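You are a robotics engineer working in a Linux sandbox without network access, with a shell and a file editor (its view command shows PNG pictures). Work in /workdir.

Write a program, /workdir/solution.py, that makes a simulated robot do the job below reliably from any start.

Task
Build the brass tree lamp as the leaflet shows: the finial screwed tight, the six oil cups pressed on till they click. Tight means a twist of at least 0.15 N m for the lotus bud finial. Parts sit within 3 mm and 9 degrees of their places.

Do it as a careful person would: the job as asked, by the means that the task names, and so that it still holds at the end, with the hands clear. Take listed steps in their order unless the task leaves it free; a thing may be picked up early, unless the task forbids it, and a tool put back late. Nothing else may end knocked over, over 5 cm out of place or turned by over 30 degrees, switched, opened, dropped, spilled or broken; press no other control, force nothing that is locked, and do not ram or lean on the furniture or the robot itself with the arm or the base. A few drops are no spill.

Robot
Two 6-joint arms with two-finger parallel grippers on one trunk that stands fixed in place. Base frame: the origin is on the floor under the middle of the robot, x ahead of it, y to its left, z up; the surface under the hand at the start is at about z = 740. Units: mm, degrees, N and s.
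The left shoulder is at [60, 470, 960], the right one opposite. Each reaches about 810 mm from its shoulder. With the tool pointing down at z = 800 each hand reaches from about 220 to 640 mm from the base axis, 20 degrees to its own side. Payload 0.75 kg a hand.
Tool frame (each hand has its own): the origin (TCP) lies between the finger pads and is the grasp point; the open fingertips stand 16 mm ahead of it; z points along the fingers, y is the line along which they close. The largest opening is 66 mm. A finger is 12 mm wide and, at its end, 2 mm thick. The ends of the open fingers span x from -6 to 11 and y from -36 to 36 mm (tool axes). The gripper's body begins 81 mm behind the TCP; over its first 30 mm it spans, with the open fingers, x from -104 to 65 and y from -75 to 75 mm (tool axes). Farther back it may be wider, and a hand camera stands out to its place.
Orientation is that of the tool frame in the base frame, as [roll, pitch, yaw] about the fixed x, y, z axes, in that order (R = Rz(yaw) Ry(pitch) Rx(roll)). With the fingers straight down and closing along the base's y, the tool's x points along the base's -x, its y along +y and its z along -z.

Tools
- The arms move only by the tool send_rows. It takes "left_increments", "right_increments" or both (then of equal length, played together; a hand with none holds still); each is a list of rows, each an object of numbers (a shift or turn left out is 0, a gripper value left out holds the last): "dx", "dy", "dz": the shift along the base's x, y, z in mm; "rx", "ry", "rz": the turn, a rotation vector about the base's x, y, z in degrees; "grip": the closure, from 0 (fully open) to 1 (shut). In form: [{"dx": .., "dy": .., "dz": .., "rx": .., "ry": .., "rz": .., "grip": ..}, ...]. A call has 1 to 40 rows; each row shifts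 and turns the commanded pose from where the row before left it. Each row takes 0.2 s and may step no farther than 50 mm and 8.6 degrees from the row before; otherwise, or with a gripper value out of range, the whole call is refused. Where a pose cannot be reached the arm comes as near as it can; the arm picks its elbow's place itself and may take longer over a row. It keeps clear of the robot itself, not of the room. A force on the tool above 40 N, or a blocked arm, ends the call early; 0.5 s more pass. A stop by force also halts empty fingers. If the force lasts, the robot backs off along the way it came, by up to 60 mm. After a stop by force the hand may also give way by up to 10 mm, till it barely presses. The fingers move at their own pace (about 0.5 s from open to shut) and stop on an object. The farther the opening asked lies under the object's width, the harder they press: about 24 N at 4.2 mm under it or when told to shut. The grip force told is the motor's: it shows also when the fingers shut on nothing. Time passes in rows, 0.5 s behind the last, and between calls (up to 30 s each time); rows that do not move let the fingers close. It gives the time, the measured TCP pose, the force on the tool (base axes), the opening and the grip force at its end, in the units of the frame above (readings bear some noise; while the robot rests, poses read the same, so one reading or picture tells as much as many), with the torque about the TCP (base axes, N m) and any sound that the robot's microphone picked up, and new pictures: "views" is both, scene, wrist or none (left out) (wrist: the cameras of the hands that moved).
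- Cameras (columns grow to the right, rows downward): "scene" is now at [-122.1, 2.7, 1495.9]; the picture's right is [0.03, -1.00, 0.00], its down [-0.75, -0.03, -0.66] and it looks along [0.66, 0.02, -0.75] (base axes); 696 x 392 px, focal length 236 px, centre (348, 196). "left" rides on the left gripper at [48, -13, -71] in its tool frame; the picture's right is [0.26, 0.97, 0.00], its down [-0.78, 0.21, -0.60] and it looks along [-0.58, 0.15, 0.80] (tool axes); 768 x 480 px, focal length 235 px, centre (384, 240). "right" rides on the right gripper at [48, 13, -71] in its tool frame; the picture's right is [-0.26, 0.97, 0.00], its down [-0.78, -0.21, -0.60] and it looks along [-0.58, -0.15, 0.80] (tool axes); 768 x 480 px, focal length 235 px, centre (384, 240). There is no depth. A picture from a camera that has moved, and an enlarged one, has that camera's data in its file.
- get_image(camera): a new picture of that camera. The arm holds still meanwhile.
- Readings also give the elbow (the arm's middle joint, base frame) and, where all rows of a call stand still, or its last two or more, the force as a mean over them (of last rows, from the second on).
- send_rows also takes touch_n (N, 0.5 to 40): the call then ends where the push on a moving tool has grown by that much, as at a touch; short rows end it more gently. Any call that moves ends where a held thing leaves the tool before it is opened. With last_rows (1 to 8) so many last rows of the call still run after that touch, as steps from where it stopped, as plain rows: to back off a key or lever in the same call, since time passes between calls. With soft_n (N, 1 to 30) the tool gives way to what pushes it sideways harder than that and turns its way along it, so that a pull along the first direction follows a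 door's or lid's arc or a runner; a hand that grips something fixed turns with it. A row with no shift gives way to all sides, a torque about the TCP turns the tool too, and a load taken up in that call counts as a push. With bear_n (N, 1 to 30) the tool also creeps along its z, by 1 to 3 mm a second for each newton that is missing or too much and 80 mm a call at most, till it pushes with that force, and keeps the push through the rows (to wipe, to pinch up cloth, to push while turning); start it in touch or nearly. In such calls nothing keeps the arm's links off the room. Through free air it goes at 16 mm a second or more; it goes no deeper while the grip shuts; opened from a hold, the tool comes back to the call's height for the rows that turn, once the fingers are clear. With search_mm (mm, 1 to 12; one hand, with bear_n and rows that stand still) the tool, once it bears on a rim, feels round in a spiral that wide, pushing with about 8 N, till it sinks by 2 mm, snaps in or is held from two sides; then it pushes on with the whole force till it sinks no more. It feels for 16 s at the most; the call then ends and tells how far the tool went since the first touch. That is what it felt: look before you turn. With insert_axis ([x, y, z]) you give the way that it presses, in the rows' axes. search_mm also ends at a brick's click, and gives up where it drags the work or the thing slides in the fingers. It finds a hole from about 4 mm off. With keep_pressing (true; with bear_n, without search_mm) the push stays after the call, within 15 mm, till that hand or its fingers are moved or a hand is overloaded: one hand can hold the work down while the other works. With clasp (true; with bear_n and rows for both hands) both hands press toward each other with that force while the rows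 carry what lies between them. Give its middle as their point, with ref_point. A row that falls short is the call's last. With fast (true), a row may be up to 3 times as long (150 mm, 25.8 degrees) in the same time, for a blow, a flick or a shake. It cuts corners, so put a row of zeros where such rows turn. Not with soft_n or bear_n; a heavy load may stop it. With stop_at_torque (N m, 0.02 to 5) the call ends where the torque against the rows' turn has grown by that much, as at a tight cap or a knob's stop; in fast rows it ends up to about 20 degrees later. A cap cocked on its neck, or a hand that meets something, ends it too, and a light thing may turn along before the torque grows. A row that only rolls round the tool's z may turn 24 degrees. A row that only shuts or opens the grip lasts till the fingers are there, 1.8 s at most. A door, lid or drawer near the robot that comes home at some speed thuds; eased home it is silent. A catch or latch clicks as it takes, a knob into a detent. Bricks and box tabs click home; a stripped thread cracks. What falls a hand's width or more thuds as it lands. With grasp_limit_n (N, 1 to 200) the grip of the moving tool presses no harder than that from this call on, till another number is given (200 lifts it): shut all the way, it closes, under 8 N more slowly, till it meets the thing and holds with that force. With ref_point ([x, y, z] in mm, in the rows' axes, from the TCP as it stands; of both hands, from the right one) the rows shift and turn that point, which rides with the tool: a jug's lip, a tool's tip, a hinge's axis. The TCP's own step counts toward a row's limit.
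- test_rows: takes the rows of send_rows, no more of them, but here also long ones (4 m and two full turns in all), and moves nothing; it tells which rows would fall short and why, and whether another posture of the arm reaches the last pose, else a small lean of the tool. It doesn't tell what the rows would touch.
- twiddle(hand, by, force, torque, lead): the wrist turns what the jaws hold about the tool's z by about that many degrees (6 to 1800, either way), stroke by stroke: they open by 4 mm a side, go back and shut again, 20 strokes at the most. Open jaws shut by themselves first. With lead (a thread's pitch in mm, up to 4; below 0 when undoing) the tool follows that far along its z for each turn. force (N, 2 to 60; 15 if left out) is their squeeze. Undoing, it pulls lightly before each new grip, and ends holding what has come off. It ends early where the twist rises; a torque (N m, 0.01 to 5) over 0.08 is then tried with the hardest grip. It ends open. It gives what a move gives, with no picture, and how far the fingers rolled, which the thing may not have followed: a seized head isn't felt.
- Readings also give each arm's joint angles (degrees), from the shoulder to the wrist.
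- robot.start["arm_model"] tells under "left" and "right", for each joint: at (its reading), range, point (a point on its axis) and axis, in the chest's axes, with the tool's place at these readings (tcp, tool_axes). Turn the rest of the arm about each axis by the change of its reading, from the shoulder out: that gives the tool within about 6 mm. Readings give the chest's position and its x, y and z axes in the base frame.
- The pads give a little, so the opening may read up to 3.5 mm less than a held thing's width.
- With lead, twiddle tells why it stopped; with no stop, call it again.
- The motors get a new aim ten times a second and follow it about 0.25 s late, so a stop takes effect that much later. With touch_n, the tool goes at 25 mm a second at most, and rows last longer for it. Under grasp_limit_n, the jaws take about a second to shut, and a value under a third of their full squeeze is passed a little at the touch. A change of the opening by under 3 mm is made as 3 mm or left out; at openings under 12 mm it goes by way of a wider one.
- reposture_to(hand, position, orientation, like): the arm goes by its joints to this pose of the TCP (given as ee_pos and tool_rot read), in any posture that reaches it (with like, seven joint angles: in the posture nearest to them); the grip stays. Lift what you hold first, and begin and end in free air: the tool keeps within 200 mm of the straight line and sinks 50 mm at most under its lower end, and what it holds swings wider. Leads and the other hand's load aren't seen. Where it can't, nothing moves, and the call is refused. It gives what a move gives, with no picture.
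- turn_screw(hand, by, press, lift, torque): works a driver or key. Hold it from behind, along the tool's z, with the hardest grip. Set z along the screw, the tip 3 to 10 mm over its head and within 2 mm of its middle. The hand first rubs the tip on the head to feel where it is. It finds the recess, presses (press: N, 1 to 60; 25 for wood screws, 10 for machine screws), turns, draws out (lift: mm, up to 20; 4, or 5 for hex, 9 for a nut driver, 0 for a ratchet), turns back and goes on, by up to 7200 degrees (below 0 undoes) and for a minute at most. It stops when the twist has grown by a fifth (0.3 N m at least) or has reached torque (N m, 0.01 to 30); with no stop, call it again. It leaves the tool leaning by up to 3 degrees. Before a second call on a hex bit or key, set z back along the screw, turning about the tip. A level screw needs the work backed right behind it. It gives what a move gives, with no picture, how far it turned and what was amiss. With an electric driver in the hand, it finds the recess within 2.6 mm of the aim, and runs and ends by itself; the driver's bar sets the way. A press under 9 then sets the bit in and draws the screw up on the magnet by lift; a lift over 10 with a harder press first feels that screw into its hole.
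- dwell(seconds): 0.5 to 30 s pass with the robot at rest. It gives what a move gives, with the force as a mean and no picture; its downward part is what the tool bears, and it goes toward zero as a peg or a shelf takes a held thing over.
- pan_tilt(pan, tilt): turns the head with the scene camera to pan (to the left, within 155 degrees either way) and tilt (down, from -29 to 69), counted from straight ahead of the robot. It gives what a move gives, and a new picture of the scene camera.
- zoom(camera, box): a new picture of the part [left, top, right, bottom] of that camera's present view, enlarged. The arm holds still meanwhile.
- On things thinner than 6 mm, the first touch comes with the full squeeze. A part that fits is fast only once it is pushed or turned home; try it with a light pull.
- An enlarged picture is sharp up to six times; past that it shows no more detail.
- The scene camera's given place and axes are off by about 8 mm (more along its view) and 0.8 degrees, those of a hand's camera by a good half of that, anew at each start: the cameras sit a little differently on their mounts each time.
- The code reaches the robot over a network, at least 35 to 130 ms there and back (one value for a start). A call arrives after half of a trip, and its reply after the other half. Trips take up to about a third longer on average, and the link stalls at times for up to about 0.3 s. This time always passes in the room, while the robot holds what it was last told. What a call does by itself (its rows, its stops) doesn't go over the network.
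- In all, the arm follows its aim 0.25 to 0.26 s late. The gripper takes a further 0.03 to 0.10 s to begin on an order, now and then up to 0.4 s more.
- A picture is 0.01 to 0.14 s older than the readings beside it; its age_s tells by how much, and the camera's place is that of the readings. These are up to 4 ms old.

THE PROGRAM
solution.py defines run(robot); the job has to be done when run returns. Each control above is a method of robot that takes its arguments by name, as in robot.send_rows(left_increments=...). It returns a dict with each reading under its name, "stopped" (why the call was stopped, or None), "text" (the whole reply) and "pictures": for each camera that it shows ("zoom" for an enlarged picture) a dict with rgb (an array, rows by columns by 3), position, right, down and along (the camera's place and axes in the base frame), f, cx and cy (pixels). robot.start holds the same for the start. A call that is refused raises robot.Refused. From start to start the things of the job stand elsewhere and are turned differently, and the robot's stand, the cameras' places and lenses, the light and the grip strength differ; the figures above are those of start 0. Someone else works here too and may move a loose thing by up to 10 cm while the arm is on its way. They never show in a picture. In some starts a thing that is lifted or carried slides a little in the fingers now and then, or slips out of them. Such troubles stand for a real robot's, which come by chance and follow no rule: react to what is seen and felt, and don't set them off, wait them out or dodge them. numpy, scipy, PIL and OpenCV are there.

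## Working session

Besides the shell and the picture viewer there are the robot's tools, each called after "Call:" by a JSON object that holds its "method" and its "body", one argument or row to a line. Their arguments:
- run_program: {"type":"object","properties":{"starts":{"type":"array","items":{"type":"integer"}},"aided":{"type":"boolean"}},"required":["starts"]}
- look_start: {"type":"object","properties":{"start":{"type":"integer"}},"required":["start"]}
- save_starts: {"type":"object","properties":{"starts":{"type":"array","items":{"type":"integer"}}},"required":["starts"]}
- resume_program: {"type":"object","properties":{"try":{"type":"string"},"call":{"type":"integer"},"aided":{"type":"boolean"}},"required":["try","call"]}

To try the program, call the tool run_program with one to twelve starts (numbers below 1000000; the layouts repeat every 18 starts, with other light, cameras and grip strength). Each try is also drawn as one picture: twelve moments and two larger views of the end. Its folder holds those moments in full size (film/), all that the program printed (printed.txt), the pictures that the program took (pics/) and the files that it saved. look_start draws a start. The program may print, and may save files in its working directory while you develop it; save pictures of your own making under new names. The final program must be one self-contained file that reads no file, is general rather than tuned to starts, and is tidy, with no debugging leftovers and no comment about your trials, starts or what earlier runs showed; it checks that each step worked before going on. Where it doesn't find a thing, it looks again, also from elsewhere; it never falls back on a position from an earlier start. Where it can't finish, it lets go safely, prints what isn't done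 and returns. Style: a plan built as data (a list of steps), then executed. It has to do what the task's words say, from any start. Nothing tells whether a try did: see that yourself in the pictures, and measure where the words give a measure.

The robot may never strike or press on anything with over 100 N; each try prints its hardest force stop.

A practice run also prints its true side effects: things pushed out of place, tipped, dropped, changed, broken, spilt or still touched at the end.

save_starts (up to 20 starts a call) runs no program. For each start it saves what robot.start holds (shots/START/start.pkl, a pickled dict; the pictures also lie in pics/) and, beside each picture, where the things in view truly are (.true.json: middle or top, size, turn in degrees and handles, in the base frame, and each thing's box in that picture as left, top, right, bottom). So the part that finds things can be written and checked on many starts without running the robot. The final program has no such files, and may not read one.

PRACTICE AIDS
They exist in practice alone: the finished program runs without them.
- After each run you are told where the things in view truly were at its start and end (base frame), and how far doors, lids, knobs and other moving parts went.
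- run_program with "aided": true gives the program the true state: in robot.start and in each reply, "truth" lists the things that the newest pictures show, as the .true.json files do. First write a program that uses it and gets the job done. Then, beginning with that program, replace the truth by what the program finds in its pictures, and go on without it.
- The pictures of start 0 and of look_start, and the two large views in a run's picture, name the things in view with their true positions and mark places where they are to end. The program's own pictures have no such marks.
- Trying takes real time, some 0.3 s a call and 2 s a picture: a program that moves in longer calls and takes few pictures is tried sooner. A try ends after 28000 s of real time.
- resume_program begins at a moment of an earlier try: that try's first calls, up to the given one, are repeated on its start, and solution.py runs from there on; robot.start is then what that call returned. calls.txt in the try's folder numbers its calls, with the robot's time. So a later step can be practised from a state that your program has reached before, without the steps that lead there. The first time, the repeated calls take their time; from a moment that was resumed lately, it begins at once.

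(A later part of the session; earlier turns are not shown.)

```bash
cd /workdir; cat /tmp/s1.txt | tail -30; echo ----; cat /tmp/s2.txt | tail -30; ls src dev; wc -l src/*; ps aux | grep python | head
```

```text
0 87s turn0 ROOM[short arm,7.7] dr:r60 be:l60 lo:l45 be:l40 mi:l40 be:l40 sh:l0 be:l0 to:r0>l10 fi:l70 T:l14(2,4,z849,l35) cu:l10 cu:l0 cu:r50 cu:r50 cu:r0>l20
1 77s turn12 dr:r60 be:r60 lo:l45 be:l40 mi:l50 be:l40 sh:l50 be:l40 to:r0(9)>l35 fi:r80 T:l14(2,4,z849,l50) cu:l60 cu:l20 cu:r60 cu:r20 cu:r0>l20
2 78s turn12 ROOM[cup,5.4] dr:r60 be:l60 lo:l45 be:l40 mi:l50 be:l40 sh:l30 be:l40 to:r35 fi:r60 T:l14(2,4,z849,l35) cu:l70^ cu:r40>l20 cu:r40 cu:r10 cu:r40>l30
3 80s turn0 dr:r60 be:l60 lo:l45 be:l40 mi:l30 be:l40 sh:l20 be:l50 to:r35 fi:r90 T:l14(2,4,z849,l35) cu:r60 cu:l20 cu:r20 cu:l40 cu:r0>l20
4 77s turn12 dr:r60 be:l60 lo:l45 be:l40 mi:l40 be:l40 sh:l50 be:l40 to:r35 fi:r80 T:l14(2,4,z849,l35) cu:l60 cu:l20 cu:r30 cu:r40 cu:r100>l40
5 66s turn0 dr:r60 be:l60 lo:l0(9)>r45 be:l40 mi:l40 be:l40 sh:l10(9)>r40 be:l60 to:r35 fi:r80 T:l11(3,4,z849,l50) cu:r60 cu:l50 cu:r30 cu:r40^ cu:r40>l30
6 75s turn0 dr:r60 be:r40 lo:l0(9)>r45 be:l50 mi:l0>r30 be:l50 sh:l60 be:l60 to:r10 fi:r80 T:r14(2,4,z849,l35) cu:r60 cu:l60 cu:r10 cu:r20 cu:r60
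7 92s turn0 dr:r60 be:l60 lo:l45 be:l40 mi:l40^ be:l40 sh:l0 be:l10 to:r35 fi:r80 T:l14(2,4,z849,l35) cu:l30 cu:l20 cu:r30 cu:r40 cu:r0>l20
8 79s turn-12 dr:r60 be:l60 lo:l45 be:l40 mi:l30 be:l40 sh:l40 be:l40 to:r35 fi:r50 T:r14(2,4,z849,l35) cu:r60 cu:r0>l20 cu:r20 cu:r20 cu:r60^(10)>l20
----
9 82s turn0 dr:r60 be:r40 lo:r45 be:r40 mi:l0^(10)>r30 be:l50 sh:l60 be:l60 to:r0 fi:r120(9)>r80 T:r14(2,4,z849,l35) cu:r40 cu:l50 cu:r0 cu:r40 cu:r60
10 100s turn0 dr:r60 be:l60 lo:l40(9)>r40 be:l40 mi:l40 be:l40 sh:l20(12)>r40 be:l60 to:r20 fi:r80 T:r14(2,4,z849,l50) cu:r40 cu:r40>l60 cu:r10 cu:r40 cu:r30>l30
11 78s turn-12 dr:r60 be:r40 lo:l45 be:l40 mi:l30 be:l40 sh:l40 be:l40 to:r35 fi:r60 T:l14(2,4,z849,l50) cu:r60 cu:l20 cu:r20 cu:r40 cu:r40>l30
12 74s turn-12 dr:r60 be:l60 lo:l0(9)>r45 be:r40 mi:l10^(12)>r30 be:r40 sh:l60 be:l60 to:r20 fi:r80 T:r14(2,4,z849,l35) cu:r60 cu:r20 cu:r10 cu:r40 cu:r60>l30
13 89s turn0 dr:r60 be:l40 lo:l40 be:l40 mi:l20 be:l40 sh:l10 be:l40 to:r0>l10 fi:r90 T:l14(2,4,z849,l35) cu:l60 cu:l10 cu:r40 cu:r40 cu:r0>l20
14 80s turn0 dr:r60 be:r50 lo:r45 be:r40 mi:l10(9)>r30 be:r40 sh:l40>r10 be:l40>r0 to:r0 fi:r80 T:r14(2,4,z849,l50) cu:r40 cu:r10 cu:r10 cu:r40 cu:r40
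15 69s turn-22 dr:r60 be:r60 lo:r45 be:l40 mi:l40 be:l40 sh:l20(10)>r40 be:l60 to:r35 fi:r80 T:l11(3,4,z849,l50) cu:r60 cu:r10>l60 cu:r20 cu:r40 cu:r0>l30
16 131s turn0 dr:r60 be:l50 lo:l45 be:l40 mi:l30 be:l20 sh:l20 be:l10 to:r20 fi:r90 T:l14(2,4,z849,l35) cu:r60 cu:r0>l50 cu:r20 cu:r40 cu:r40>l60
dev:
005_start1_ba.pkl
005_start1_tracks.pkl
005_start5_ba.pkl
005_start5_tracks.pkl
__pycache__
a.txt
b.txt
ba0.py
base.py
calls.py
calposes.py
cam0.py
devtools.py
ed.py
exp1.py
exp10.py
exp11.py
exp12.py
exp13.py
exp14.py
exp15.py
exp16.py
exp2.py
exp3.py
exp4.py
exp5.py
exp6.py
exp7.py
exp8.py
exp9.py
fit0.py
fr0.py
kin0.py
lag0.py
lag1.py
lag2.py
lay.py
proxy.py
resume.txt
sfm0.py
show.py
sim.py
t1.py
t10.py
t11.py
t12.py
t13.py
t14.py
t15.py
t16.py
t17.py
t18.py
t19.py
t2.py
t20.py
t21.py
t22.py
t23.py
t24.py
t25.py
t26.py
t27.py
t28.py
t3.py
t30.py
t31.py
t32.py
t33.py
t34.py
t35.py
t36.py
t37.py
t38.py
t4.py
t40.py
t41.py
t42.py
t5.py
t50.py
t51.py
t52.py
t53.py
t54.py
t55.py
t56.py
t57.py
t58.py
t59.py
t6.py
t60.py
t61.py
t62.py
t63.py
t7.py
t8.py
t9.py

src:
a_core.py
b_views.py
c_calibration.py
d_rig.py
e_shapes.py
f_fitting.py
g_survey.py
h_planning.py
i_workshop.py
j_skills.py
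k_assembly.py
l_plan.py
   159 src/a_core.py
   117 src/b_views.py
   137 src/c_calibration.py
   218 src/d_rig.py
   159 src/e_shapes.py
   254 src/f_fitting.py
   167 src/g_survey.py
   231 src/h_planning.py
   287 src/i_workshop.py
   263 src/j_skills.py
   343 src/k_assembly.py
   216 src/l_plan.py
  2551 total
agent    12207  0.0  0.0   4320  2652 ?        S    16:51   0:00 grep python
```

```bash
cd /workdir; cat src/l_plan.py; cat src/k_assembly.py
```

```text
# ---------------------------------------------------------------- getting ready

def set_up(shop, step):
    shop.set_up()


def is_found(shop, step):
    """Whether the lamp's foot and rod are made out from close by."""
    if shop.lamp:
        shop.sight_lamp(45)
        shop.lamp.first_frame = shop.lamp.frame
    return bool(shop.lamp)


def foreseen(frame, until):
    """The lamp as it will stand when a step of the plan begins."""
    lamp = Lamp(frame)
    lamp.parts += [step.part() for step in PLAN[:PLAN.index(until)] if step.skill in (THREAD, SET_ON_PEG)]
    return lamp


def trouble_with_cups(shop, frame):
    """How awkward the cups will be to press if the lamp stands at a pose."""
    return sum(min(plan_pressing(shop.spaces(lamp.things()), lamp.placed(step.part())).cost, 20)
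               for step in PLAN if step.skill is SET_ON_PEG for lamp in [foreseen(frame, step)])


def twist_rod(shop, by):
    """Turns the foot by its rod, taking some of its weight meanwhile."""
    rig, frame, opening = shop.rig, shop.lamp.frame, GRIPS["rod"].opening
    spaces, options = shop.spaces([thing for thing in shop.things() if thing.kind != "rod"]), []
    for hand, lean, face in product(HANDS, (25, 40, 55, 70), range(0, 360, 90)):
        tools = [spun(frame, face + part) @ hold("rod", lean) for part in np.linspace(0, by + 3 * np.sign(by), 8)]
        cost = spaces[hand].strain([withdrawn(tools[0]), tools[0], tools[-1], withdrawn(tools[-1])], opening)
        options.append(Option(cost, hand, tools, 0))
    cost, hand, tools, _ = min(options)
    if cost == np.inf:
        return
    shop.go(hand, shop.posture(hand, withdrawn(tools[0])))
    shop.sight_lamp(0)
    if length((shop.lamp.frame - frame)[:3, 3]) > 4:
        raise Trouble("the foot is not where it was")
    rig.settle(hand, tools[0])
    if abs(rig.grip(hand, 0) - GRIPS["rod"].width) > 4:
        raise Trouble("the rod is not properly in the fingers")
    rig.move({hand: [shop.posture(hand, shifted(tool, Z * 1.5)) for tool in tools]}, push=-4, rest=2)
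    if DEBUG: print('   twisted',by,(rig.tool(hand)-tools[-1])[:3,3],turn_between(tools[-1],rig.tool(hand)),rig.arms[hand].width)
    rig.slide(hand, tools[-1], touching=True)
    rig.grip(hand, opening)
    shop.lamp.frame = spun(frame, by / 2)
    rig.slide(hand, withdrawn(tools[-1]))
    shop.go_home(hand)


def turn_foot(shop, step):
    """Turns the foot a little, if a cup's place would else be hard to reach behind the lamp."""
    first = shop.lamp.first_frame
    goal = min((0, 12, -12, 22, -22), key=lambda by: trouble_with_cups(shop, spun(first, by)) + abs(by) / 12)
    if DEBUG: print('  turn',goal)
    for _ in range(3):
        rest = goal - turn_between(first, shop.lamp.frame)[2]
        if abs(rest) > 5:
            twist_rod(shop, rest)
            shop.sight_lamp(25)


def stands_free(shop, step):
    """Whether the foot is seen to stand there; the job is tried however far it has followed."""
    return bool(shop.check_lamp())


def in_the_way(shop):
    """The loose parts that could not be taken once the lamp has grown, each with what will then be round it."""
    for thing in shop.loose:
        step = [step for step in PLAN if step.kind == thing.kind and step.skill in (THREAD, SET_ON_PEG)][-1]
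        lamp = foreseen(shop.lamp.frame, step)
        later = [other_thing for other_thing in shop.loose if other_thing.kind not in (part.kind for part in lamp.parts)]
        things = lamp.things() + [other_thing for other_thing in later if other_thing is not thing]
        if not table_options(shop.spaces(things), thing, all_grasps(thing.grasp)):
            yield thing, lamp


def way_out(shop, thing, lamp):
    others = shop.things(but=thing)
    return relay(shop, others + lamp.things(), thing, thing.side_rest if thing.tilt > 45 else 0,
                 any_options(shop.spaces(others), thing), easy_grasps(thing.kind))


def make_room(shop, step):
    """Moves loose parts out from where the lamp's arms will be over them."""
    for thing, lamp in list(in_the_way(shop)):
        plan = thing in shop.loose and way_out(shop, thing, lamp)
        for _ in range(3):
            if plan is None and thing.kind in PEG_REACH and drag(shop, thing):
                thing = shop.look_for(thing.kind)[0]
                plan = way_out(shop, thing, lamp)
        if DEBUG: print('  room',thing.kind,thing.middle.round(),plan and plan.via.middle.round())
        if plan:
            take(shop, thing, plan.take)
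            put_down(shop, plan.take.hand, [plan.via])
            shop.go_home(plan.take.hand)


def survey_table(shop, step):
    """Whether all that was moved lies where it will be in reach."""
    shop.refresh()
    return not shop.mishap


# ---------------------------------------------------------------- after a mishap

def disengage(shop, hand):
    """Gets a hand out into free air, with its part if it still holds that."""
    rig, tool = shop.rig, shop.rig.tool(hand)
    if shop.loads[hand] and not holds(shop, hand):
        shop.loads[hand] = None
    if shop.loads[hand]:
        place = apply(inverse(shop.lamp.frame), shop.held(hand).frame[:3, 3])
        rise = ROD_TOP + 2 * HOVER - place[2] if length(place[:2]) < 15 else 25 if tool[2, 3] < MAT + 260 else 0
        rig.slide(hand, shifted(tool, Z * max(rise, 0)), 6.0, touching=True)
        return
    space = shop.space(hand, shop.things())
    if space.gap(rig.joints(hand), rig.arms[hand].width) < 16:
        width = rig.grip(hand, min(rig.arms[hand].width + 16, OPEN), grasp_limit_n=FULL_GRIP)
        ways = (withdrawn(tool), backed(tool, 45), shifted(tool, -45 * tool[:3, 2]), shifted(tool, Z * 45))
        free = [way for way in ways if space.strain(between(tool, way, 3), width, least=2) < np.inf]
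        rig.slide(hand, max(free, key=lambda way: space.gap(shop.posture(hand, way), width), default=ways[1]), 8.0)


def recover(shop):
    """Frees both hands, leaves what they hold on the mat and takes them home."""
    for _ in range(3):
        try:
            for hand in HANDS:
                disengage(shop, hand)
            for hand in sorted(HANDS, key=lambda hand: bool(shop.loads[hand])):
                if shop.loads[hand]:
                    load = shop.loads[hand]
                    put_down(shop, hand, (place for rest in (0, load.side_rest) for place in islice(
                        free_places(shop, load.kind, rest, shop.things(), [hand]), 150)))
                shop.go_home(hand)
            return
        except Trouble as trouble:
            print("While clearing up:", trouble)


# ---------------------------------------------------------------- the plan

Skill = namedtuple("Skill", "words act check")
FIND = Skill("find the {} and the parts", set_up, is_found)
TURN_FOOT = Skill("turn the {} within reach", turn_foot, stands_free)
MAKE_ROOM = Skill("make room round the {}", make_room, survey_table)
THREAD = Skill("put the {} on the rod", thread, is_on_rod)
TIGHTEN = Skill("screw the {} tight", tighten, is_tight)
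SET_ON_PEG = Skill("set a {} on its peg", set_on_peg, is_on_peg)
PRESS_HOME = Skill("press the {} till it clicks", press_home, has_clicked)


class Step(namedtuple("Step", "skill kind place yaw", defaults=((0, 0, 0), 0))):
    """place: of the part's underside in the lamp's frame, whose x points about to the robot's left."""

    def part(self):
        return Thing(self.kind, pose(self.place, turn(Z * self.yaw)))

    def __str__(self):
        return f"{self.skill.words.format(self.kind)} at {self.place}"


CUP_PLACES = ((0, -79.5, 134), (55.5, 0, 176), (-55.5, 0, 176), (0, 79.5, 134), (103.5, 0, 92), (-103.5, 0, 92))
PLAN = [
    Step(FIND, "foot"),
    Step(TURN_FOOT, "foot"),
    Step(MAKE_ROOM, "foot"),
    Step(THREAD, "drip plate", (0, 0, 32)),
    Step(MAKE_ROOM, "foot"),
    Step(THREAD, "bead", (0, 0, 50)),
    Step(THREAD, "long arm", (0, 0, 76)),
    Step(THREAD, "bead", (0, 0, 92)),
    Step(THREAD, "middle arm", (0, 0, 118), yaw=90),
    Step(THREAD, "bead", (0, 0, 134)),
    Step(THREAD, "short arm", (0, 0, 160)),
    Step(THREAD, "bead", (0, 0, 176)),
    Step(THREAD, "top bowl", (0, 0, 202)),
    Step(THREAD, "finial", (0, 0, 224)),
    Step(TIGHTEN, "finial", (0, 0, 218)),
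    *(Step(skill, "cup", place) for place in CUP_PLACES for skill in (SET_ON_PEG, PRESS_HOME)),
]
ATTEMPTS = 6


def carry_out(shop, step):
    """Tries a step till its check bears it out; returns whether it did."""
    for _ in range(ATTEMPTS):
        shop.mishap = False
        for action in (step.skill.act, step.skill.check):
            try:
                if action(shop, step):
                    return True
            except Trouble as trouble:
                print(f"Trouble ({step}): {trouble}")
                if DEBUG: traceback.print_exc(limit=-3,file=_log)
                shop.mishap = True
                recover(shop)
    return False


def run(robot):
    shop = Workshop(robot)
    for index, step in enumerate(PLAN):
        if not carry_out(shop, step):
            recover(shop)
            print("Not done:", "; ".join(map(str, PLAN[index:])))
            return
    print("The lamp is built.")


# ---------------------------------------------------------------- putting parts on the lamp

def plan_seating(shop, hand, seat):
    """The best way to seat the part as the hand now holds it."""
    space, load = shop.space(hand, shop.things()), shop.loads[hand]
    option = min(seat_option(space, seat, frame @ inverse(load.frame)) for frame in seat.frames())
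    if option.cost == np.inf:
        raise Trouble(f"the {seat.kind} can't be seated as it is held")
    return option


def load_doubt(shop, hand):
    """The pads keep a part centred and square; it may have slid and pivoted between them."""
    return doubt([2.0, 0.7, 2.0], [0.5, 2.5, 0.5], shop.rig.tool(hand)[:3, :3])


def find_load(shop, hand, views):
    """Looks for the held part as it was taken, and else where it may have slid or pivoted to."""
    tool, held = shop.rig.tool(hand), shop.held(hand)

    def fitted(pivot, sunk):
        frame = shifted(turned(held.frame, tool[:3, 1] * pivot, apply(tool, PAD)), -Z * sunk)
        return Fit([(Thing(held.kind, frame), load_doubt(shop, hand))], views, shop.things(), (4, 2.5, 1.5, 1),
                   least=BACKED)

    fit = fitted(0, 0)
    if DEBUG: print('   find',held.kind,round(fit.support,2),fit.sought,fit.values[:6].round(1))
    if fit.support < 0.45:
        best = max(starmap(fitted, product((0, -10, 10, -22, 22), (-4, 0, 4, 8))), key=lambda fit: fit.support)
        if DEBUG: print('   refind',round(best.support,2),(best.thing.middle-held.middle).round(1),round(best.thing.tilt-held.tilt))
        fit = best if best.support > fit.support + 0.1 else fit
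    shop.loads[hand] = Thing(held.kind, inverse(tool) @ fit.thing.frame)
    if fit.support < 0.25 or fit.thing.tilt > 9:
        raise Trouble(f"the {held.kind} has shifted in the fingers")
    return fit.thing


def sight_load_on_rod(shop, hand):
    """Measures how the held part stands to the rod."""
    held, depth = shop.held(hand), 60 if shop.lamp.bare_from < ROD_SHOULDER - 20 else 115
    views = shop.close_ups(np.array([held.middle, apply(shop.lamp.frame, Z * (ROD_TOP - depth))]),
                           min(held.shape.radius, 70) + 5)
    if DEBUG: [snap(shop.rig,f'{shop.rig.robot._n}_{v.camera}',v,things=[(held.kind,held.frame)]) for v in views]
    held = find_load(shop, hand, views)
    fit = shop.fit_lamp(views, (4, 2.5, 1.5, 1.0), shop.rod_marks(views, hiding=[held]), [(held, load_doubt(shop, hand))])
    if DEBUG: print('   load',held.kind,round(fit.support,2),np.sqrt(np.diag(fit.covariance))[:12].round(1))
    shop.loads[hand] = Thing(held.kind, inverse(shop.rig.tool(hand)) @ fit.thing.frame)


def lower(shop, hand, tool, step):
    """Brings the held part down the rod to a pose of the tool, swaying and turning it where it catches."""
    rig, kind = shop.rig, shop.loads[hand].kind
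    lag = rig.slide(hand, tool, step, touching=True, rest=2)[2]
    for size in (1.0, 1.7):
        if lag > 6:
            if DEBUG: print('   wiggle',kind,size,lag)
            low, centre = shifted(tool, Z * max(lag - 8, 0)), shop.held(hand).middle
            sways = [shifted(turned(low, size * (heading(-phase) + 4 * Z * heading(phase / 2)[1]), centre),
                             1.5 * size * heading(phase)) for phase in range(0, 721, 45)]
            rig.move({hand: [shop.posture(hand, sway) for sway in sways]}, touching=True)
            lag = rig.slide(hand, tool, step, touching=True, rest=2)[2]
    if lag > 6:
        raise Trouble(f"the {kind} sticks on the rod")


def thread(shop, step):
    """Fetches a part and lowers it down the rod."""
    rig, height = shop.rig, step.place[2]
    seat = Seat(step.kind, shop.lamp.frame @ pose(step.place, turn(Z * step.yaw)),
                ROD_TOP - height, max(ROD_SHOULDER - 25 - height, 0))
    hand = fetch(shop, seat)
    option = plan_seating(shop, hand, seat)
    place = inverse(shop.lamp.frame) @ option.tool @ shop.loads[hand].frame

    def tool_at(height):
        return shifted(shop.lamp.frame @ place @ inverse(shop.loads[hand].frame), Z * height)

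    shop.go(hand, shop.posture(hand, tool_at(seat.rise + HOVER)))
    for height in (HOVER - 4, 3):
        rig.settle(hand, tool_at(seat.rise + height), 1.5 if height > 3 else 0.7)
        check_grip(shop, hand)
        sight_load_on_rod(shop, hand)
    rig.settle(hand, tool_at(seat.rise + 1), 0.7)
    last = option.above + 1 if step.kind != "finial" else -2
    heights = [seat.rise - down for down in (10, 20, 29, *range(55, 200, 35)) if seat.rise - down > last + 4]
    for height in heights + [last]:
        lower(shop, hand, tool_at(height), 4.0 if height > seat.rise - 35 else 9.0)
    rig.grip(hand, GRIPS[seat.kind].opening)
    shop.loads[hand] = None
    rig.slide(hand, withdrawn(rig.tool(hand)))
    shop.go_home(hand)


def fit_in_place(shop, part, views):
    """Fits a part of the lamp by itself, to tell whether it is there and how high it sits."""
    others = shop.loose + [shop.lamp.placed(other_part) for other_part in shop.lamp.parts if other_part is not part]
    guess = (shop.lamp.placed(part), doubt([1, 1, 3], [1, 1, 3 if part.kind != "top bowl" else 30]))
    fit = Fit([guess], views, others, (4, 2.5, 1.5, 1), least=BACKED)
    if DEBUG: print('   placed',part.kind,round(fit.support,2),fit.sought,fit.values[:6].round(1));[snap(shop.rig,f'{shop.rig.robot._n}_{v.camera}',v,things=[(part.kind,guess[0].frame)],check=1) for v in views]
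    return fit


def is_on_rod(shop, step):
    """Whether the part's outline is seen in its place, and the rod's is not."""
    lamp, part, height = shop.lamp, step.part(), step.place[2]
    before = list(lamp.parts)
    lamp.parts += [part] * (step.kind not in PEG_REACH)  # it would hide some of the lamp
    try:
        views = shop.check_lamp()
    finally:
        lamp.parts = before
    support = fit_in_place(shop, part, views).support
    bare = bareness(lamp.frame, height + 2, height + (24 if step.kind == "bead" else 15), views)
    if DEBUG: print('   bare',round(bare,2),'score',round(support-bare/10,2))
    if support - bare / 10 < 0.24:
        return False
    lamp.parts.append(part)
    if lamp.arms():
        shop.fit_arms(views)
    return True


# ---------------------------------------------------------------- steadying the lamp

FORK = 24  # the fingers' opening round the dish of an arm that they keep from turning


def plan_steadying(shop, hand, busy):
    """A way to put the fingers round the end of an arm, clear of the postures that the other hand is busy in."""
    space = Space(shop.rig.arms[hand].chain, hand,
                  shop.things() + [body for q in busy for body in shop.rig.bodies(other(hand), q)], shop.furniture)
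    return min(Option(cost + 200 / PEG_REACH[arm.kind] + space.strain([tool, withdrawn(tool)], GRIPS["peg"].opening),
                      hand, tool, 0)
               for arm in shop.lamp.arms() for side in (1, -1) for cost, tool in dish_grasps(shop.lamp.placed(arm), side))


@contextmanager
def steadied(shop, option):
    """Meanwhile one hand keeps the lamp from turning; it doesn't clamp the arm, as that would load the stack."""
    rig, hand, tool = shop.rig, option.hand, option.tool
    if option.cost == np.inf:
        yield
        return
    rig.grip(hand, GRIPS["peg"].opening)
    shop.go(hand, shop.posture(hand, withdrawn(tool)))
    rig.settle(hand, between(tool, withdrawn(tool), 2)[0], 2.0)
    rig.settle(hand, tool, 1.5)
    rig.grip(hand, FORK)
    if DEBUG: print('  steady',hand,shop.posture(hand,tool),angle(tool[:3,2],-Z),tool[:3,3],(rig.tool(hand)-tool)[:3,3],rig.arms[hand].width)
    try:
        yield
    finally:
        if DEBUG: print('  steadied',(rig.tool(hand)-tool)[:3,3],rig.arms[hand].width)
        rig.grip(hand, GRIPS["peg"].opening)
        rig.slide(hand, withdrawn(tool), 8.0)


# ---------------------------------------------------------------- screwing the finial on

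STROKE_STEP, PITCH = 7.5, 1.0
LIGHT_GRIP, FULL_GRIP = 10, 200
TIGHT, TIGHT_ENOUGH = 0.2, 0.15  # N m: the twist that two strokes are to reach, and the least that will do


def plan_strokes(space, frame):
    """Cost and tool poses of the best stroke in which the fingers swing clockwise round the finial."""
    opening, count, candidates = GRIPS["finial"].opening, round(360 / STROKE_STEP), []
    for lean in (40, 50, 60):
        tools = [spun(frame, -STROKE_STEP * step) @ hold("finial", lean) for step in range(count)]
        costs = [space.strain([tool], opening) for tool in tools]
        candidates += [(max((costs * 2)[first:first + size]) + (14 - size) / 3, (tools * 2)[first:first + size])
                       for first in range(count) for size in (14, 11, 8)]
    return next((candidate for candidate in sorted(candidates, key=lambda candidate: candidate[0])
                 if candidate[0] == np.inf or space.strain(candidate[1], opening) < np.inf))


def stroke(shop, hand, tools, height, squeeze):
    """Swings the fingers round the finial and back; returns the torque (N m) read at the end of the swing.

    squeeze: with how many newtons they hold it on the way; with none, the torque is the joints' own friction."""
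    rig, grip = shop.rig, GRIPS["finial"]
    rig.settle(hand, shifted(tools[0], Z * height), 1.0, 3)
    if squeeze and abs(rig.grip(hand, 0, grasp_limit_n=squeeze) - grip.width) > 3:
        raise Trouble("the finial is not properly in the fingers")
    reply = rig.play({hand: [shop.posture(hand, shifted(tool, Z * (height - 1.5))) for tool in tools[1:]]},
                     touching=True, rest=2)
    if DEBUG: fin(rig,extra=(round(height,1),squeeze,reply[hand+'_gripper_force'],reply[hand+'_ft_torque'][2],(rig.tool(hand)-tools[-1])[:3,3].round(1),reply.get('heard'),reply['stopped'] and reply['stopped'][:60]))
    rig.grip(hand, grip.opening, grasp_limit_n=FULL_GRIP)
    reached = np.argmin([length(turn_between(rig.tool(hand), tool)) for tool in tools])
    rig.move({hand: [shop.posture(hand, shifted(tool, Z * height)) for tool in tools[reached::-1]]})
    return reply[hand + "_ft_torque"][2]


def tighten(shop, step):
    """Runs the finial down with a light grip, then turns it with the full grip till the twist is there."""
    rig, finial = shop.rig, shop.lamp.part("finial")
    spaces, plans = shop.spaces([thing for thing in shop.things() if thing.kind != "finial"]), []
    for hand in HANDS:
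        cost, tools = plan_strokes(spaces[hand], shop.lamp.frame @ pose(step.place))
        if cost < np.inf:
            busy = [shop.posture(hand, tool) for tool in (tools[0], tools[len(tools) // 2], tools[-1])]
            steadying = plan_steadying(shop, other(hand), busy)
            plans.append((cost + min(steadying.cost, 30) / 3, hand, tools, steadying))
    if not plans:
        raise Trouble("neither hand can swing round the finial")
    _, hand, tools, steadying = min(plans, key=lambda plan: plan[0])
    height, advance = finial.frame[2, 3] - step.place[2], 0.93 * PITCH * STROKE_STEP * (len(tools) - 1) / 360
    if DEBUG: print('  tighten',[(p[0],p[1],len(p[2]),p[3].cost) for p in plans],height)
    with steadied(shop, steadying):
        rig.grip(hand, GRIPS["finial"].opening)
        shop.go(hand, shop.posture(hand, withdrawn(shifted(tools[0], Z * height))))
        while height > 0:
            stroke(shop, hand, tools, height, LIGHT_GRIP)
            height -= advance
            finial.frame = pose(step.place + Z * max(height, 0))
        friction, twists = np.mean([stroke(shop, hand, tools, 0, None) for _ in range(2)]), [0, 0]
        while len(twists) < 14 and sorted(twists)[-2] < TIGHT:
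            twists.append(stroke(shop, hand, tools, 0, FULL_GRIP) - friction)
        shop.lamp.twist = max(shop.lamp.twist, sorted(twists)[-2])
        if DEBUG: print('  twists',round(friction,2),np.round(twists[2:],2))
        rig.slide(hand, withdrawn(tools[0]))
    shop.go_homes()


def is_tight(shop, step):
    """Whether the twist was felt, and the finial is seen to be all the way down."""
    finial = shop.lamp.part("finial")
    fit = fit_in_place(shop, finial, shop.check_lamp())
    finial.frame = shifted(finial.frame, Z * fit.values[2])
    return shop.lamp.twist >= TIGHT_ENOUGH and fit.support > 0.3 and finial.frame[2, 3] < step.place[2] + 2


# ---------------------------------------------------------------- pressing the cups on

PEG_HEIGHT = 9.0
PEG_SEARCH = ((0, 0, 0), (-2.2, 0, 0), (2.2, 0, 0), (-4.2, 0, 0), (4.2, 0, 0), (0, 2.2, 0), (0, -2.2, 0))
FLAT_LEAN, FINGER_EDGE = 80, np.array([12, 0, -6])  # the lean at which the fingers' edges lie level; a point of them


def sight_load_on_peg(shop, hand, peg, leeway):
    """Measures how the held cup stands to its peg, which may be off by about the leeway."""
    held = shop.held(hand)
    views = shop.close_ups(np.array([held.middle, peg.middle]), 24)
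    if DEBUG: [snap(shop.rig,f'{shop.rig.robot._n}_{v.camera}',v,things=[('peg',peg.frame),('cup',held.frame)]) for v in views]
    held = find_load(shop, hand, views)
    others = [thing for thing in shop.things() if thing.shape.distances(apply(inverse(thing.frame), [peg.middle])).min() > 6]
    fit = Fit([(peg, doubt([leeway] * 3, [0.01] * 3)), (held, load_doubt(shop, hand))], views, others, (4, 2.5, 1.5, 1, 1), least=BACKED)
    if DEBUG: print('  sight',[v.camera for v in views],fit.found.round(),fit.sought,fit.values[:12].round(1),np.sqrt(np.diag(fit.covariance))[:12].round(1))
    peg.frame = fit.things[0].frame
    shop.loads[hand] = Thing(held.kind, inverse(shop.rig.tool(hand)) @ fit.thing.frame)


def drops_on_peg(rig, hand, tool):
    """Lowers the held cup toward a pose of the tool; where it comes to stand on the peg, lifts it off again."""
    rig.settle(hand, shifted(tool, Z * (PEG_HEIGHT + 2)), 0.7)
    for height in (6, 2, -1, -4):
        stands = height + rig.slide(hand, shifted(tool, Z * height), 1.5, touching=True, rest=2)[2]
        if DEBUG: print('   peg',height,round(stands,1))
        if stands < 3:
            return True
        if stands > 8 and height < 0:
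            break
    rig.slide(hand, shifted(tool, Z * (PEG_HEIGHT + 5)), 4.0, touching=True)
    return False


def set_on_peg(shop, step):
    """Fetches a cup and sets it on its peg."""
    rig, peg = shop.rig, shop.lamp.placed(shop.lamp.peg(step.place))
    seat = Seat("cup", peg.frame, PEG_HEIGHT, 0)
    hand = fetch(shop, seat)
    rig.heard = ""
    option = plan_seating(shop, hand, seat)
    axes = (option.tool @ shop.loads[hand].frame)[:3, :3]

    def tool_at(height):
        return pose(peg.frame[:3, 3] + Z * height, axes) @ inverse(shop.loads[hand].frame)

    shop.go(hand, shop.posture(hand, tool_at(seat.rise + HOVER)))
    for height, leeway in ((HOVER - 4, 1.7), (4, 1.0)):
        rig.settle(hand, tool_at(seat.rise + height), 0.8 * leeway)
        check_grip(shop, hand)
        sight_load_on_peg(shop, hand, peg, leeway)
    ahead = turn(Z * bearing(option.tool[:3, 2]))
    if not any(drops_on_peg(rig, hand, shifted(tool_at(0), ahead @ offset)) for offset in PEG_SEARCH):
        raise Trouble("the cup does not go on its peg")
    rig.grip(hand, GRIPS["cup"].opening)
    shop.loads[hand] = None
    rig.slide(hand, withdrawn(rig.tool(hand)))


def is_on_peg(shop, step):
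    cup = Thing("cup", shop.lamp.peg(step.place).frame)
    fit = fit_in_place(shop, cup, shop.close_ups(shop.lamp.placed(cup).middle[None], 34))
    if fit.support < 0.4:
        recover(shop)
        shop.check_lamp()
        return False
    shop.lamp.parts.append(cup)
    return True


def plan_pressing(spaces, cup):
    """The best way to lay the edge of the shut fingers level across the rim of a cup."""
    rim = apply(cup.frame, Z * cup.shape.height)
    tools = [pose(rim - axes @ FINGER_EDGE, axes)
             for axes in (tool_axes(azimuth, FLAT_LEAN) for azimuth in range(0, 360, 3))]
    return min(Option(spaces[hand].strain([tool, shifted(tool, Z * 12)], 0), hand, tool, 0)
               for hand in HANDS for tool in tools)


def press_home(shop, step):
    """Presses a cup down by its rim, ever harder and rocking it through the upright, till it clicks."""
    rig, cup = shop.rig, shop.lamp.placed(shop.lamp.parts[-1])
    if "snap" in rig.heard:
        return shop.go_homes()
    things = [thing for thing in shop.things() if length(thing.middle - cup.middle) > 1]
    cost, hand, tool, _ = plan_pressing(shop.spaces(things, SLACK), cup)
    if cost == np.inf:
        raise Trouble("no hand can get at the cup's rim")
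    if DEBUG: print('  press',hand,cost,angle(-tool[:3,2],Z),shop.posture(hand,tool))
    shop.go_home(other(hand))
    rig.grip(hand, 0)
    shop.go(hand, shop.posture(hand, shifted(tool, Z * 12)))
    rig.settle(hand, shifted(tool, Z * 6), 1.5)
    rig.slide(hand, shifted(tool, -Z), 2.0, touching=True)
    for push, rock in ((12, 0), (20, 0), (26, 0), (26, 4), (26, -4), (34, 0), (34, 4), (34, -4)):
        rocked = turned(tool, tool[:3, 1] * rock, apply(tool, FINGER_EDGE))
        reply = rig.play({hand: rig.line(hand, rocked)}, push=push, rest=3)
        if DEBUG: cupt(rig,cup.middle,(push,rock,(rig.tool(hand)-rocked)[:3,3].round(1),turn_between(rocked,rig.tool(hand)).round(1),reply[hand+'_force'],rig.heard,reply['stopped']))
        if "snap" in rig.heard or reply["stopped"] or rig.tool(hand)[2, 3] < tool[2, 3] - 8:
            break
    rig.move({hand: [rig.joints(hand)]}, touching=True)
    rig.slide(hand, shifted(tool, Z * 14), 6.0)
    shop.go_home(hand)


def has_clicked(shop, step):
    """Whether the click was heard, and the cup is seen to be in its place."""
    fit = fit_in_place(shop, shop.lamp.parts[-1], shop.check_lamp())
    return "snap" in shop.rig.heard and fit.support > 0.3
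```

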